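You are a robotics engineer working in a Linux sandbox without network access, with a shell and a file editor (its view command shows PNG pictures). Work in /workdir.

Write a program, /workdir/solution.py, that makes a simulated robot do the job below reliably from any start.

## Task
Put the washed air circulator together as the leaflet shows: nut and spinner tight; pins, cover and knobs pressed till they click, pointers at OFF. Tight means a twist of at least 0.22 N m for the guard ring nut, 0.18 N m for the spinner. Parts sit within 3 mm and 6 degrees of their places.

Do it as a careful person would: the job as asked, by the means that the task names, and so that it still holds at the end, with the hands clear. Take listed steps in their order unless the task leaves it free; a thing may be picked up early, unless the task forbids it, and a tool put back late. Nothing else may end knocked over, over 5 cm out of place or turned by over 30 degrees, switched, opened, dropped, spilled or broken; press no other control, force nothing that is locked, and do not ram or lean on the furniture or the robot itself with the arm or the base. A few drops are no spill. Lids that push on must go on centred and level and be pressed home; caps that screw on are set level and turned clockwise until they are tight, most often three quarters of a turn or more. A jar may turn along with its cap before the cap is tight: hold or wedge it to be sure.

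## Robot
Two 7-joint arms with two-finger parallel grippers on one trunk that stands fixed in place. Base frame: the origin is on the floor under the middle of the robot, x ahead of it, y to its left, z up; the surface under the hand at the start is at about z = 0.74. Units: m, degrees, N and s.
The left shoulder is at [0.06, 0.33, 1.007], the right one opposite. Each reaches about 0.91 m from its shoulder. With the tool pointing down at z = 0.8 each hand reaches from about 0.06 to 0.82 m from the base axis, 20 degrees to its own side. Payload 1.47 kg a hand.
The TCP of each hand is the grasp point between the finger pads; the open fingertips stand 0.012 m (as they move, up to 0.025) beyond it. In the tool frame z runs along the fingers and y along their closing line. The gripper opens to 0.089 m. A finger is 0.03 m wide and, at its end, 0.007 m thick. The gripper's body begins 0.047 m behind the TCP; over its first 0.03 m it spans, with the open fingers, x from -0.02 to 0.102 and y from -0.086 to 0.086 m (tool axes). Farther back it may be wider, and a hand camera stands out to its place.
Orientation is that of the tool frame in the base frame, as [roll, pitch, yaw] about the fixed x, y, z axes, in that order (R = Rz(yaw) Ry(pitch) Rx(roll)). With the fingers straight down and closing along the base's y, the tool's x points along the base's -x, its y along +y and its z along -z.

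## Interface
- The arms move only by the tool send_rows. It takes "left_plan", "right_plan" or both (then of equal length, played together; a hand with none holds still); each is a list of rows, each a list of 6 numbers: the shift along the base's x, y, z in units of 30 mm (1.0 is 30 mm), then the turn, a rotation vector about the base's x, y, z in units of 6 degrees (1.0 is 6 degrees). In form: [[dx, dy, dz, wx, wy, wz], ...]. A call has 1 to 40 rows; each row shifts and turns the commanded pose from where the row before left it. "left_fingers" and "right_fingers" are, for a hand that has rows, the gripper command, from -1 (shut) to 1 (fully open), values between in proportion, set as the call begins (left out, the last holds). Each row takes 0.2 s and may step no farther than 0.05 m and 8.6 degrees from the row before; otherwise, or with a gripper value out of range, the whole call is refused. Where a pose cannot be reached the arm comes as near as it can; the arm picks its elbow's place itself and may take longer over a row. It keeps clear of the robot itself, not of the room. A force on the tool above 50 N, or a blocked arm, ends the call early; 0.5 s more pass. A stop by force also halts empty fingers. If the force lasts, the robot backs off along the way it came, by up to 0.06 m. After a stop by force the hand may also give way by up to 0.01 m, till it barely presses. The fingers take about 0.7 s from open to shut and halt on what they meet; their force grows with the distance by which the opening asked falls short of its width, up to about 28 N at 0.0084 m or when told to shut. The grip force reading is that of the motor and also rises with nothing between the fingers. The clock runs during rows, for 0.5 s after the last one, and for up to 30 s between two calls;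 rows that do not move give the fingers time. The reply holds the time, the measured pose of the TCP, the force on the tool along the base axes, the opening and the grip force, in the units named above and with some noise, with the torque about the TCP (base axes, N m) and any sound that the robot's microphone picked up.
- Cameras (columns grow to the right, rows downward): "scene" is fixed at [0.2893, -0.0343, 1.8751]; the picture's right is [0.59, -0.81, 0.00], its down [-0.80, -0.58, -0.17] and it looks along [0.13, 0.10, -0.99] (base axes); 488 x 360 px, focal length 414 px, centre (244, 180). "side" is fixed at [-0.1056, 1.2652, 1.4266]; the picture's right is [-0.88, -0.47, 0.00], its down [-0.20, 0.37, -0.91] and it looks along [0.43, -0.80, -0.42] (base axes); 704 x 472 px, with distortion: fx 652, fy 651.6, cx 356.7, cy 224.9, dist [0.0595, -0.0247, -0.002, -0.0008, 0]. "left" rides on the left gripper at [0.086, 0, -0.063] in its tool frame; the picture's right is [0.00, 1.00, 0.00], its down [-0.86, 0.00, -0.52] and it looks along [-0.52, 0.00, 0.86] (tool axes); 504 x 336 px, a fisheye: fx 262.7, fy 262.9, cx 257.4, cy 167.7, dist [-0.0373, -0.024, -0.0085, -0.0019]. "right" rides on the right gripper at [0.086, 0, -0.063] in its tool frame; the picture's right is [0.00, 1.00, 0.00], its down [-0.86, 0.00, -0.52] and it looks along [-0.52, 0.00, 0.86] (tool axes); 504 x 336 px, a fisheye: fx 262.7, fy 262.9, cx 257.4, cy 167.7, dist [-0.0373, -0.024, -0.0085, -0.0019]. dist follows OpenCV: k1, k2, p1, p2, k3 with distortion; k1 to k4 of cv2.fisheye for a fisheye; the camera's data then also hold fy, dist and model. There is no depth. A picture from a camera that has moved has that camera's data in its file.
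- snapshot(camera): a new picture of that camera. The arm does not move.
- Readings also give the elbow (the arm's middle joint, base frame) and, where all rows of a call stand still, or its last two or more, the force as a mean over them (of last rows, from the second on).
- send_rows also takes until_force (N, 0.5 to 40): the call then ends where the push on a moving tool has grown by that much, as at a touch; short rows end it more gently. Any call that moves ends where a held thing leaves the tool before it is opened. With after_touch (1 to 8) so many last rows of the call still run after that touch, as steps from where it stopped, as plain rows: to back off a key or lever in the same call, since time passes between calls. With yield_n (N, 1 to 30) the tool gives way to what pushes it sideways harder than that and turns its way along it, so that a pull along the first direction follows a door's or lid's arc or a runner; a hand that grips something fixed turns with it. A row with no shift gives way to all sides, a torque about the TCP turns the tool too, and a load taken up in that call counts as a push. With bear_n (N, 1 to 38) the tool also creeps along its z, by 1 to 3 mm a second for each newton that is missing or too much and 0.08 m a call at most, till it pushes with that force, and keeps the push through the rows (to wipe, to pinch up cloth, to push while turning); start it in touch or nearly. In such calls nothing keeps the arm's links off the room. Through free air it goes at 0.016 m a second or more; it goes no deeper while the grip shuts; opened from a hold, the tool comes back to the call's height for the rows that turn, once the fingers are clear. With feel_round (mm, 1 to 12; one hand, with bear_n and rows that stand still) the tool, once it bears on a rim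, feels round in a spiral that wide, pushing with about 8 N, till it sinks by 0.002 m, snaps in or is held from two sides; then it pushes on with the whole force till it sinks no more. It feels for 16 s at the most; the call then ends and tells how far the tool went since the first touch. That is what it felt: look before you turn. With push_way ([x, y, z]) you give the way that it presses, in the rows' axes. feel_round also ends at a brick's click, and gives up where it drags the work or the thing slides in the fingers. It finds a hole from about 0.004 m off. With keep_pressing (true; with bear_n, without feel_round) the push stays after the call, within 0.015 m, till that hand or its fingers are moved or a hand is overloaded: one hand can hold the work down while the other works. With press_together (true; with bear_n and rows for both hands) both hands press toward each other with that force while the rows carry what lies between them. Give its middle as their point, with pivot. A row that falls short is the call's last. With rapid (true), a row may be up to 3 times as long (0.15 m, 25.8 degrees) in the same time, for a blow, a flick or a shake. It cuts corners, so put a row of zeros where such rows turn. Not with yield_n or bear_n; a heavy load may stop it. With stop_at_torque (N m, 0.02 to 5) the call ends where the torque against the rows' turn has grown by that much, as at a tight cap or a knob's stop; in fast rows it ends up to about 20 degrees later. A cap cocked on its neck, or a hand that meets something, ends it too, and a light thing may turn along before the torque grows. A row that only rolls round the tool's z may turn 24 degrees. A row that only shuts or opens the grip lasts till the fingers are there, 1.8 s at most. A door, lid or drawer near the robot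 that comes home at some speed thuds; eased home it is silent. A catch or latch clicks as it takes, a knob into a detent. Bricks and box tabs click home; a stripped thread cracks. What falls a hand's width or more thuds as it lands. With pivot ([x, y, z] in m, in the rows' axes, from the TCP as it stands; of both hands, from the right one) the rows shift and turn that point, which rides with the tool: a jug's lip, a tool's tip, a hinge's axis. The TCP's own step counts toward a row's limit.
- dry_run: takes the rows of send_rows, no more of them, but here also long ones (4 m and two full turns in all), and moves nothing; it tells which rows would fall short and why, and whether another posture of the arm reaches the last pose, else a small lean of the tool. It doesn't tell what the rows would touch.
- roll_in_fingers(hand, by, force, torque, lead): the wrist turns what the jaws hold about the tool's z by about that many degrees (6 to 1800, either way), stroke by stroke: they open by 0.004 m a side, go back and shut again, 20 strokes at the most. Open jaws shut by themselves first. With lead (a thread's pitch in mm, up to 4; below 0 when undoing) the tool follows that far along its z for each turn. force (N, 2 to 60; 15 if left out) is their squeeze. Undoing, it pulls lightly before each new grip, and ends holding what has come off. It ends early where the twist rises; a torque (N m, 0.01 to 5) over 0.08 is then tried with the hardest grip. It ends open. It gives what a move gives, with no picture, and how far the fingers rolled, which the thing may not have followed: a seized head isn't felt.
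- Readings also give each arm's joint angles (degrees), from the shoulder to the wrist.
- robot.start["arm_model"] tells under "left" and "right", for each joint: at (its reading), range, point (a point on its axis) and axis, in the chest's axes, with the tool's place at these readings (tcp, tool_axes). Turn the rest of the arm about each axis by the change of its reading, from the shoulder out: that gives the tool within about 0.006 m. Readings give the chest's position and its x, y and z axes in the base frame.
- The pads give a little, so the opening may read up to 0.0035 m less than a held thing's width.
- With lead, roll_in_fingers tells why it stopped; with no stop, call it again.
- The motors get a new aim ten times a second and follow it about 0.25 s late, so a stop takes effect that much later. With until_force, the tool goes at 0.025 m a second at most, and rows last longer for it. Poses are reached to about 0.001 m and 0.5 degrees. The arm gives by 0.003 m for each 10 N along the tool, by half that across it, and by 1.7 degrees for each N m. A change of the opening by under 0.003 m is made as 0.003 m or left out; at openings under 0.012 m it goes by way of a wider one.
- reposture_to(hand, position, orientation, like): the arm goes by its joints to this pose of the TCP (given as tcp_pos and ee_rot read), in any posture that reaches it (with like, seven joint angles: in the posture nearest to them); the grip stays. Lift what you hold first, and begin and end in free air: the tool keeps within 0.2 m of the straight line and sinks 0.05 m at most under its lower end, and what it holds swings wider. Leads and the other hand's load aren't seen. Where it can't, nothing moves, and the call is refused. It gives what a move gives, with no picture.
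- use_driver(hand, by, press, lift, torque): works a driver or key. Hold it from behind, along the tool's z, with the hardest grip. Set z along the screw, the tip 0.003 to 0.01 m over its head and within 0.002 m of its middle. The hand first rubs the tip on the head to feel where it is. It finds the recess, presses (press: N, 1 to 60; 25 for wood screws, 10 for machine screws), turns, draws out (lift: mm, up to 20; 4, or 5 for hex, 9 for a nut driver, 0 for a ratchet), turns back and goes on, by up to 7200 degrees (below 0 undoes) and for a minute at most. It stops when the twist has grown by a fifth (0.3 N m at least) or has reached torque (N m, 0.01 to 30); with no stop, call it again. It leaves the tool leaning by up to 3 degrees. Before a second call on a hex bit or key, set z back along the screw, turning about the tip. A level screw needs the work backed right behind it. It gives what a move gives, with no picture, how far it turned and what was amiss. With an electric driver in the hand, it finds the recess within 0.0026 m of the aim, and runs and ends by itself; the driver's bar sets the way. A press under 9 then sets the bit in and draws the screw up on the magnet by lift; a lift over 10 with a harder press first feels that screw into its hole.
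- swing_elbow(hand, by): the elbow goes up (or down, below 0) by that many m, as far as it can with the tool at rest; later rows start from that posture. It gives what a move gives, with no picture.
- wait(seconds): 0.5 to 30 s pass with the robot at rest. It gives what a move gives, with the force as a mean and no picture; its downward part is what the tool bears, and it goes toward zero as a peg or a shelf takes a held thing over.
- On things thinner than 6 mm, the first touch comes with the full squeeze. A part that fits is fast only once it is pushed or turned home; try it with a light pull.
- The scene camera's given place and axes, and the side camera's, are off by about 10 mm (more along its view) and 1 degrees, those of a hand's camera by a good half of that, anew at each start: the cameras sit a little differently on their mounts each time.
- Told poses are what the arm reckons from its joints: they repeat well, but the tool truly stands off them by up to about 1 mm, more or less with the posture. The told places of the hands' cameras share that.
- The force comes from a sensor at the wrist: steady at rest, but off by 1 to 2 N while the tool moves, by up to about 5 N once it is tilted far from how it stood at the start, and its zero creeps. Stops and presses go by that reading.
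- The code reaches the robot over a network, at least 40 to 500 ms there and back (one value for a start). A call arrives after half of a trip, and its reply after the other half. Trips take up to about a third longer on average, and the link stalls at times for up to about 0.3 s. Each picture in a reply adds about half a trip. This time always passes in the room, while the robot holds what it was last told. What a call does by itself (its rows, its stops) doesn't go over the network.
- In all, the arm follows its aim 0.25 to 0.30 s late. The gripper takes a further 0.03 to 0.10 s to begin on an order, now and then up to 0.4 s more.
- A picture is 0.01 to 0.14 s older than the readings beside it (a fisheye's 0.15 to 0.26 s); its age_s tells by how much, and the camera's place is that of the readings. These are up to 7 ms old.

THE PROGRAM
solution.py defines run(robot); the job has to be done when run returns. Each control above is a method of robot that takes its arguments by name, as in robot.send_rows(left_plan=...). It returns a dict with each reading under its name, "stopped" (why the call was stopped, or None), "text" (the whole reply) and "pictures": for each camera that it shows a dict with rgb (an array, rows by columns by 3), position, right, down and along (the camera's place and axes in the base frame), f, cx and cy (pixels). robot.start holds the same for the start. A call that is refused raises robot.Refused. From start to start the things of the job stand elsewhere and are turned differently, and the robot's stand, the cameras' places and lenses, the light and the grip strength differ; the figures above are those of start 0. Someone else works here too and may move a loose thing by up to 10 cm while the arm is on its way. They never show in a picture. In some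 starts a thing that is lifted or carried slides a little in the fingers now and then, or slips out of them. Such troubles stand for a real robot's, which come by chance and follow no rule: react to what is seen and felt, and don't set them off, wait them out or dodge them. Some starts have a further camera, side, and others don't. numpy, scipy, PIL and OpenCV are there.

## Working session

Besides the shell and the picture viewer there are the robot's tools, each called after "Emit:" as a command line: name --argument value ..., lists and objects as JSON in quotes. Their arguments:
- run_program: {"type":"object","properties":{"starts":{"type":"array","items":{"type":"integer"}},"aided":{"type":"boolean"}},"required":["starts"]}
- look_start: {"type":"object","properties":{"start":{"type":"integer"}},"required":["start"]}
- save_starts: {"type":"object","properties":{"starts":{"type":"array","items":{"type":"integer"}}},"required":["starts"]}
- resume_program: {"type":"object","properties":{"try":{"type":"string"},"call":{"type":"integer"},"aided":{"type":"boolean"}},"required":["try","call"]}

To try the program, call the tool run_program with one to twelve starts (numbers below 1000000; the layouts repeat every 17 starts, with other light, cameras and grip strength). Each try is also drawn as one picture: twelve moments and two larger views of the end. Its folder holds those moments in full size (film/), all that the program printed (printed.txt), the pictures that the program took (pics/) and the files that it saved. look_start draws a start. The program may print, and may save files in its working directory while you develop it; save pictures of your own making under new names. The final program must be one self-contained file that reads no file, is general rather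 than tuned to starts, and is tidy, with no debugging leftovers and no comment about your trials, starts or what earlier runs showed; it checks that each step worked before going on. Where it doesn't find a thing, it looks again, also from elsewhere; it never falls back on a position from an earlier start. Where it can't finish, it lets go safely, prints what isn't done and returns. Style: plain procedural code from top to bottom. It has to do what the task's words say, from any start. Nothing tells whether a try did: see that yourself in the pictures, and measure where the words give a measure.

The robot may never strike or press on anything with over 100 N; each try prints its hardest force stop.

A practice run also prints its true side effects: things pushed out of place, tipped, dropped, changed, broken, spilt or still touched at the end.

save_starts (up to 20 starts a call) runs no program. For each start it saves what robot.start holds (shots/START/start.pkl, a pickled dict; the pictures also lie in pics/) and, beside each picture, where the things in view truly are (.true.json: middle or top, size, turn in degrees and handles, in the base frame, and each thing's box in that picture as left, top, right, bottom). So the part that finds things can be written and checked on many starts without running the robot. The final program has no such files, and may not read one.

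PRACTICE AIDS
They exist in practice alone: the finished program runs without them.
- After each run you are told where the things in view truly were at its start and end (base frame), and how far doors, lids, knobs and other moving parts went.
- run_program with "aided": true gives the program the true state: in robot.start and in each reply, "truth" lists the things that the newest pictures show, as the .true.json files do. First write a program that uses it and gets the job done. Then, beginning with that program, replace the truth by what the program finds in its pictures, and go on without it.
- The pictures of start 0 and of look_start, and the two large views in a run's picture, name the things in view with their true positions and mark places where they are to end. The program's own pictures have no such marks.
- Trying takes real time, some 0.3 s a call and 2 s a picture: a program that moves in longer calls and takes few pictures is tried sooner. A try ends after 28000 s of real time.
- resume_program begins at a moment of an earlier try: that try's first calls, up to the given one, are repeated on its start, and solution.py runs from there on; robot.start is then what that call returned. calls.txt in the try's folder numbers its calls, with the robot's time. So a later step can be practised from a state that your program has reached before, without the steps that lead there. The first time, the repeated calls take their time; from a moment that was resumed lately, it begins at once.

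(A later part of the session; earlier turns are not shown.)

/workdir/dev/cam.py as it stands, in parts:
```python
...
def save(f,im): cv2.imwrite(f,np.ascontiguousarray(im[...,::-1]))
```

```bash
cd /workdir && cmp solution.py dev/final3.py && echo same && python3 -m py_compile solution.py && wc -l solution.py && grep -nE "open\(|imwrite|imread|pickle|truth|np\.load|np\.save|\.save\(" solution.py; ls runs | tail -14
```

```text
same
1670 solution.py
074_start412
074_start447
075_start724
075_start725
075_start726
075_start727
075_start728
075_start729
075_start730
075_start731
075_start732
075_start733
075_start734
075_start735
```

View /workdir/runs/075_start735/film.png

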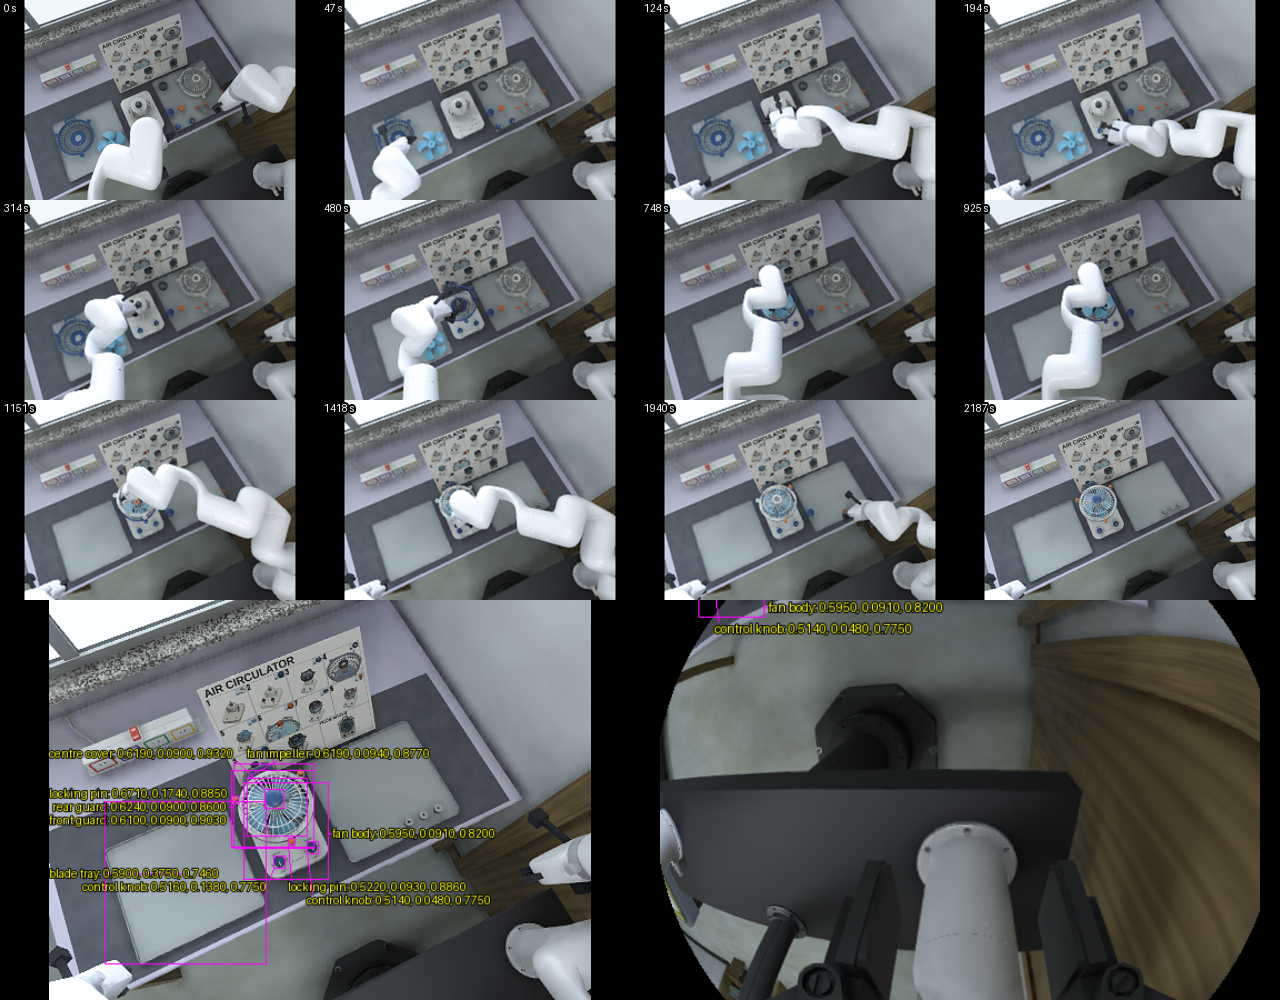

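```bash
cd /workdir && ls runs/075_start735 runs/075_start735/film | head -60; cat /tmp/chkf.py; for s in $(seq 724 735); do echo "== $s"; cat runs/075_start$s/printed.txt | head -12; done
```

```text
runs/075_start735:
calls.txt
film
film.png
pics
printed.txt
solution.py

runs/075_start735/film:
00_0s.png
01_47s.png
02_124s.png
03_194s.png
04_314s.png
05_480s.png
06_748s.png
07_925s.png
08_1151s.png
09_1418s.png
10_1940s.png
11_2187s.png
import numpy as np
L=np.array([(-.098,0),(.049,-.0849),(.049,.0849)]);S=np.array([(-.105,.045),(-.105,-.045)])
def check(D):
  for s,(b,r,f,sp,c,P,K) in D.items():
    a=np.radians(b[2]+90);R=np.array([[np.cos(a),np.sin(a)],[-np.sin(a),np.cos(a)]])
    loc=lambda p:R@(np.array(p[:2])-b[:2])-(.025,0)
    n=lambda v:np.linalg.norm(v,axis=-1)
    e=[n(loc(r)-(.0043,0)),n(loc(f)+(.009,0)),n(loc(sp)),n(loc(c))]+[n(loc(p)-L).min() for p in P]+[n(loc(k)-S).min() for k in K]
    print(s,'worst offset %.1f mm'%(1000*max(e)),'worst turn',max(abs(x[2]-b[2]) for x in [r,f]+K))
== 724
The air circulator is put together.
== 725
Setback: the knob is not where it was
The air circulator is put together.
== 726
The air circulator is put together.
== 727
Setback: the fingers did not close on the nut
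The air circulator is put together.
== 728
The air circulator is put together.
== 729
Setback: the knob is not where it was
The air circulator is put together.
== 730
The air circulator is put together.
== 731
The air circulator is put together.
== 732
The air circulator is put together.
== 733
The air circulator is put together.
== 734
Setback: the fingers did not close on the pin
The air circulator is put together.
== 735
Setback: the spinner is not where it was
The air circulator is put together.
```

```bash
cd /workdir && head -5 runs/075_start735/calls.txt; wc -l runs/075_start735/calls.txt; grep -niE "stop|force|block" runs/075_start735/calls.txt | grep -viE "until_force|stop_at" | head
```

```text
1 3.9 s reposture_to
2 7.8 s reposture_to
3 9.2 s send_rows
4 11.3 s reposture_to
5 12.6 s send_rows
1170 runs/075_start735/calls.txt
```

```bash
cd /workdir && python3 -c "
import glob
from PIL import Image, ImageDraw
ims=[]
for s in range(724,736):
    f=sorted(glob.glob(f'runs/075_start{s}/film/11_*.png'))[0]
    im=Image.open(f).convert('RGB').resize((488,360)); ImageDraw.Draw(im).text((5,5),str(s),fill=(255,255,0)); ims.append(im)
M=Image.new('RGB',(488*4,360*3))
for i,im in enumerate(ims): M.paste(im,(488*(i%4),360*(i//4)))
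M.save('/tmp/ends075.png')
"; for d in runs/068_start7* runs/075_start7*; do cmp -s $d/solution.py solution.py && echo -n "ok " || echo -n "DIFF:$d "; done
```

```text
ok ok ok ok ok ok ok ok ok ok ok ok ok ok ok ok ok ok ok ok ok ok ok ok 
```

View /tmp/ends075.png

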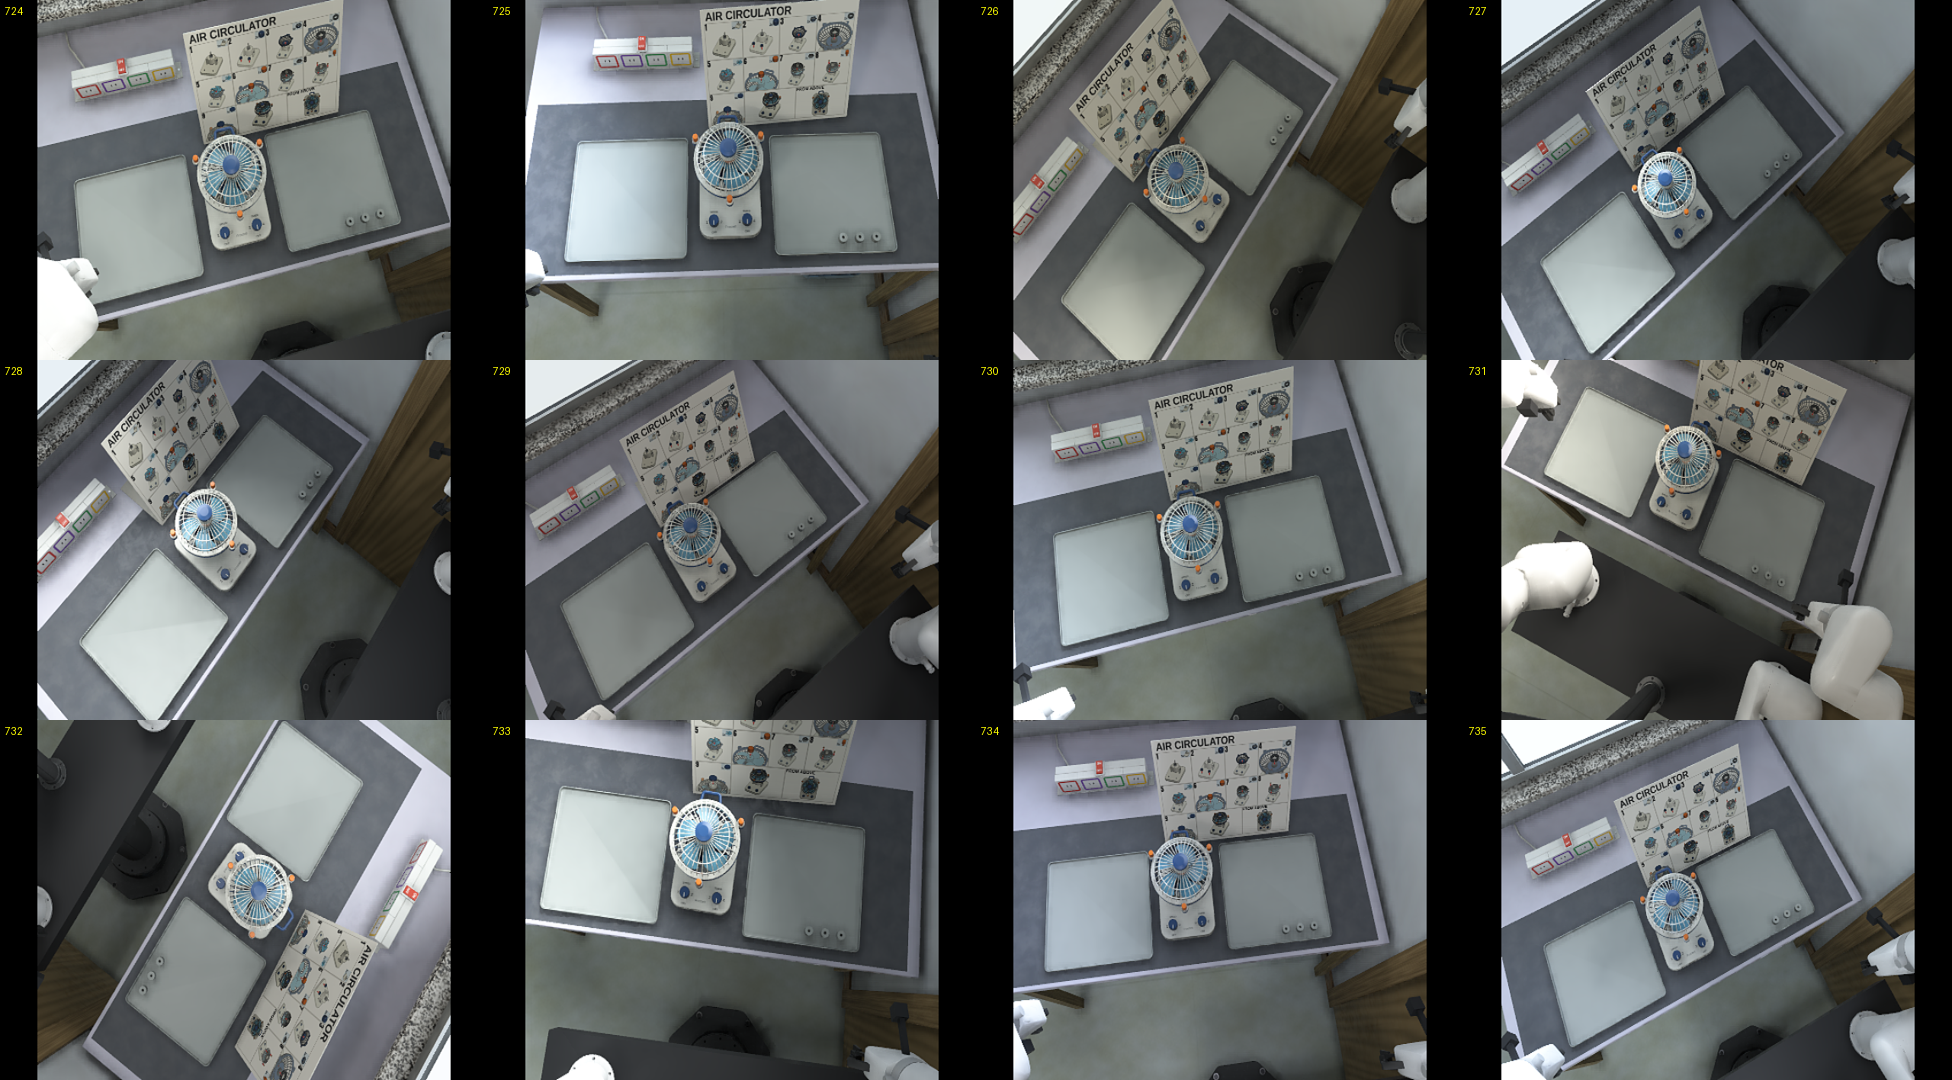

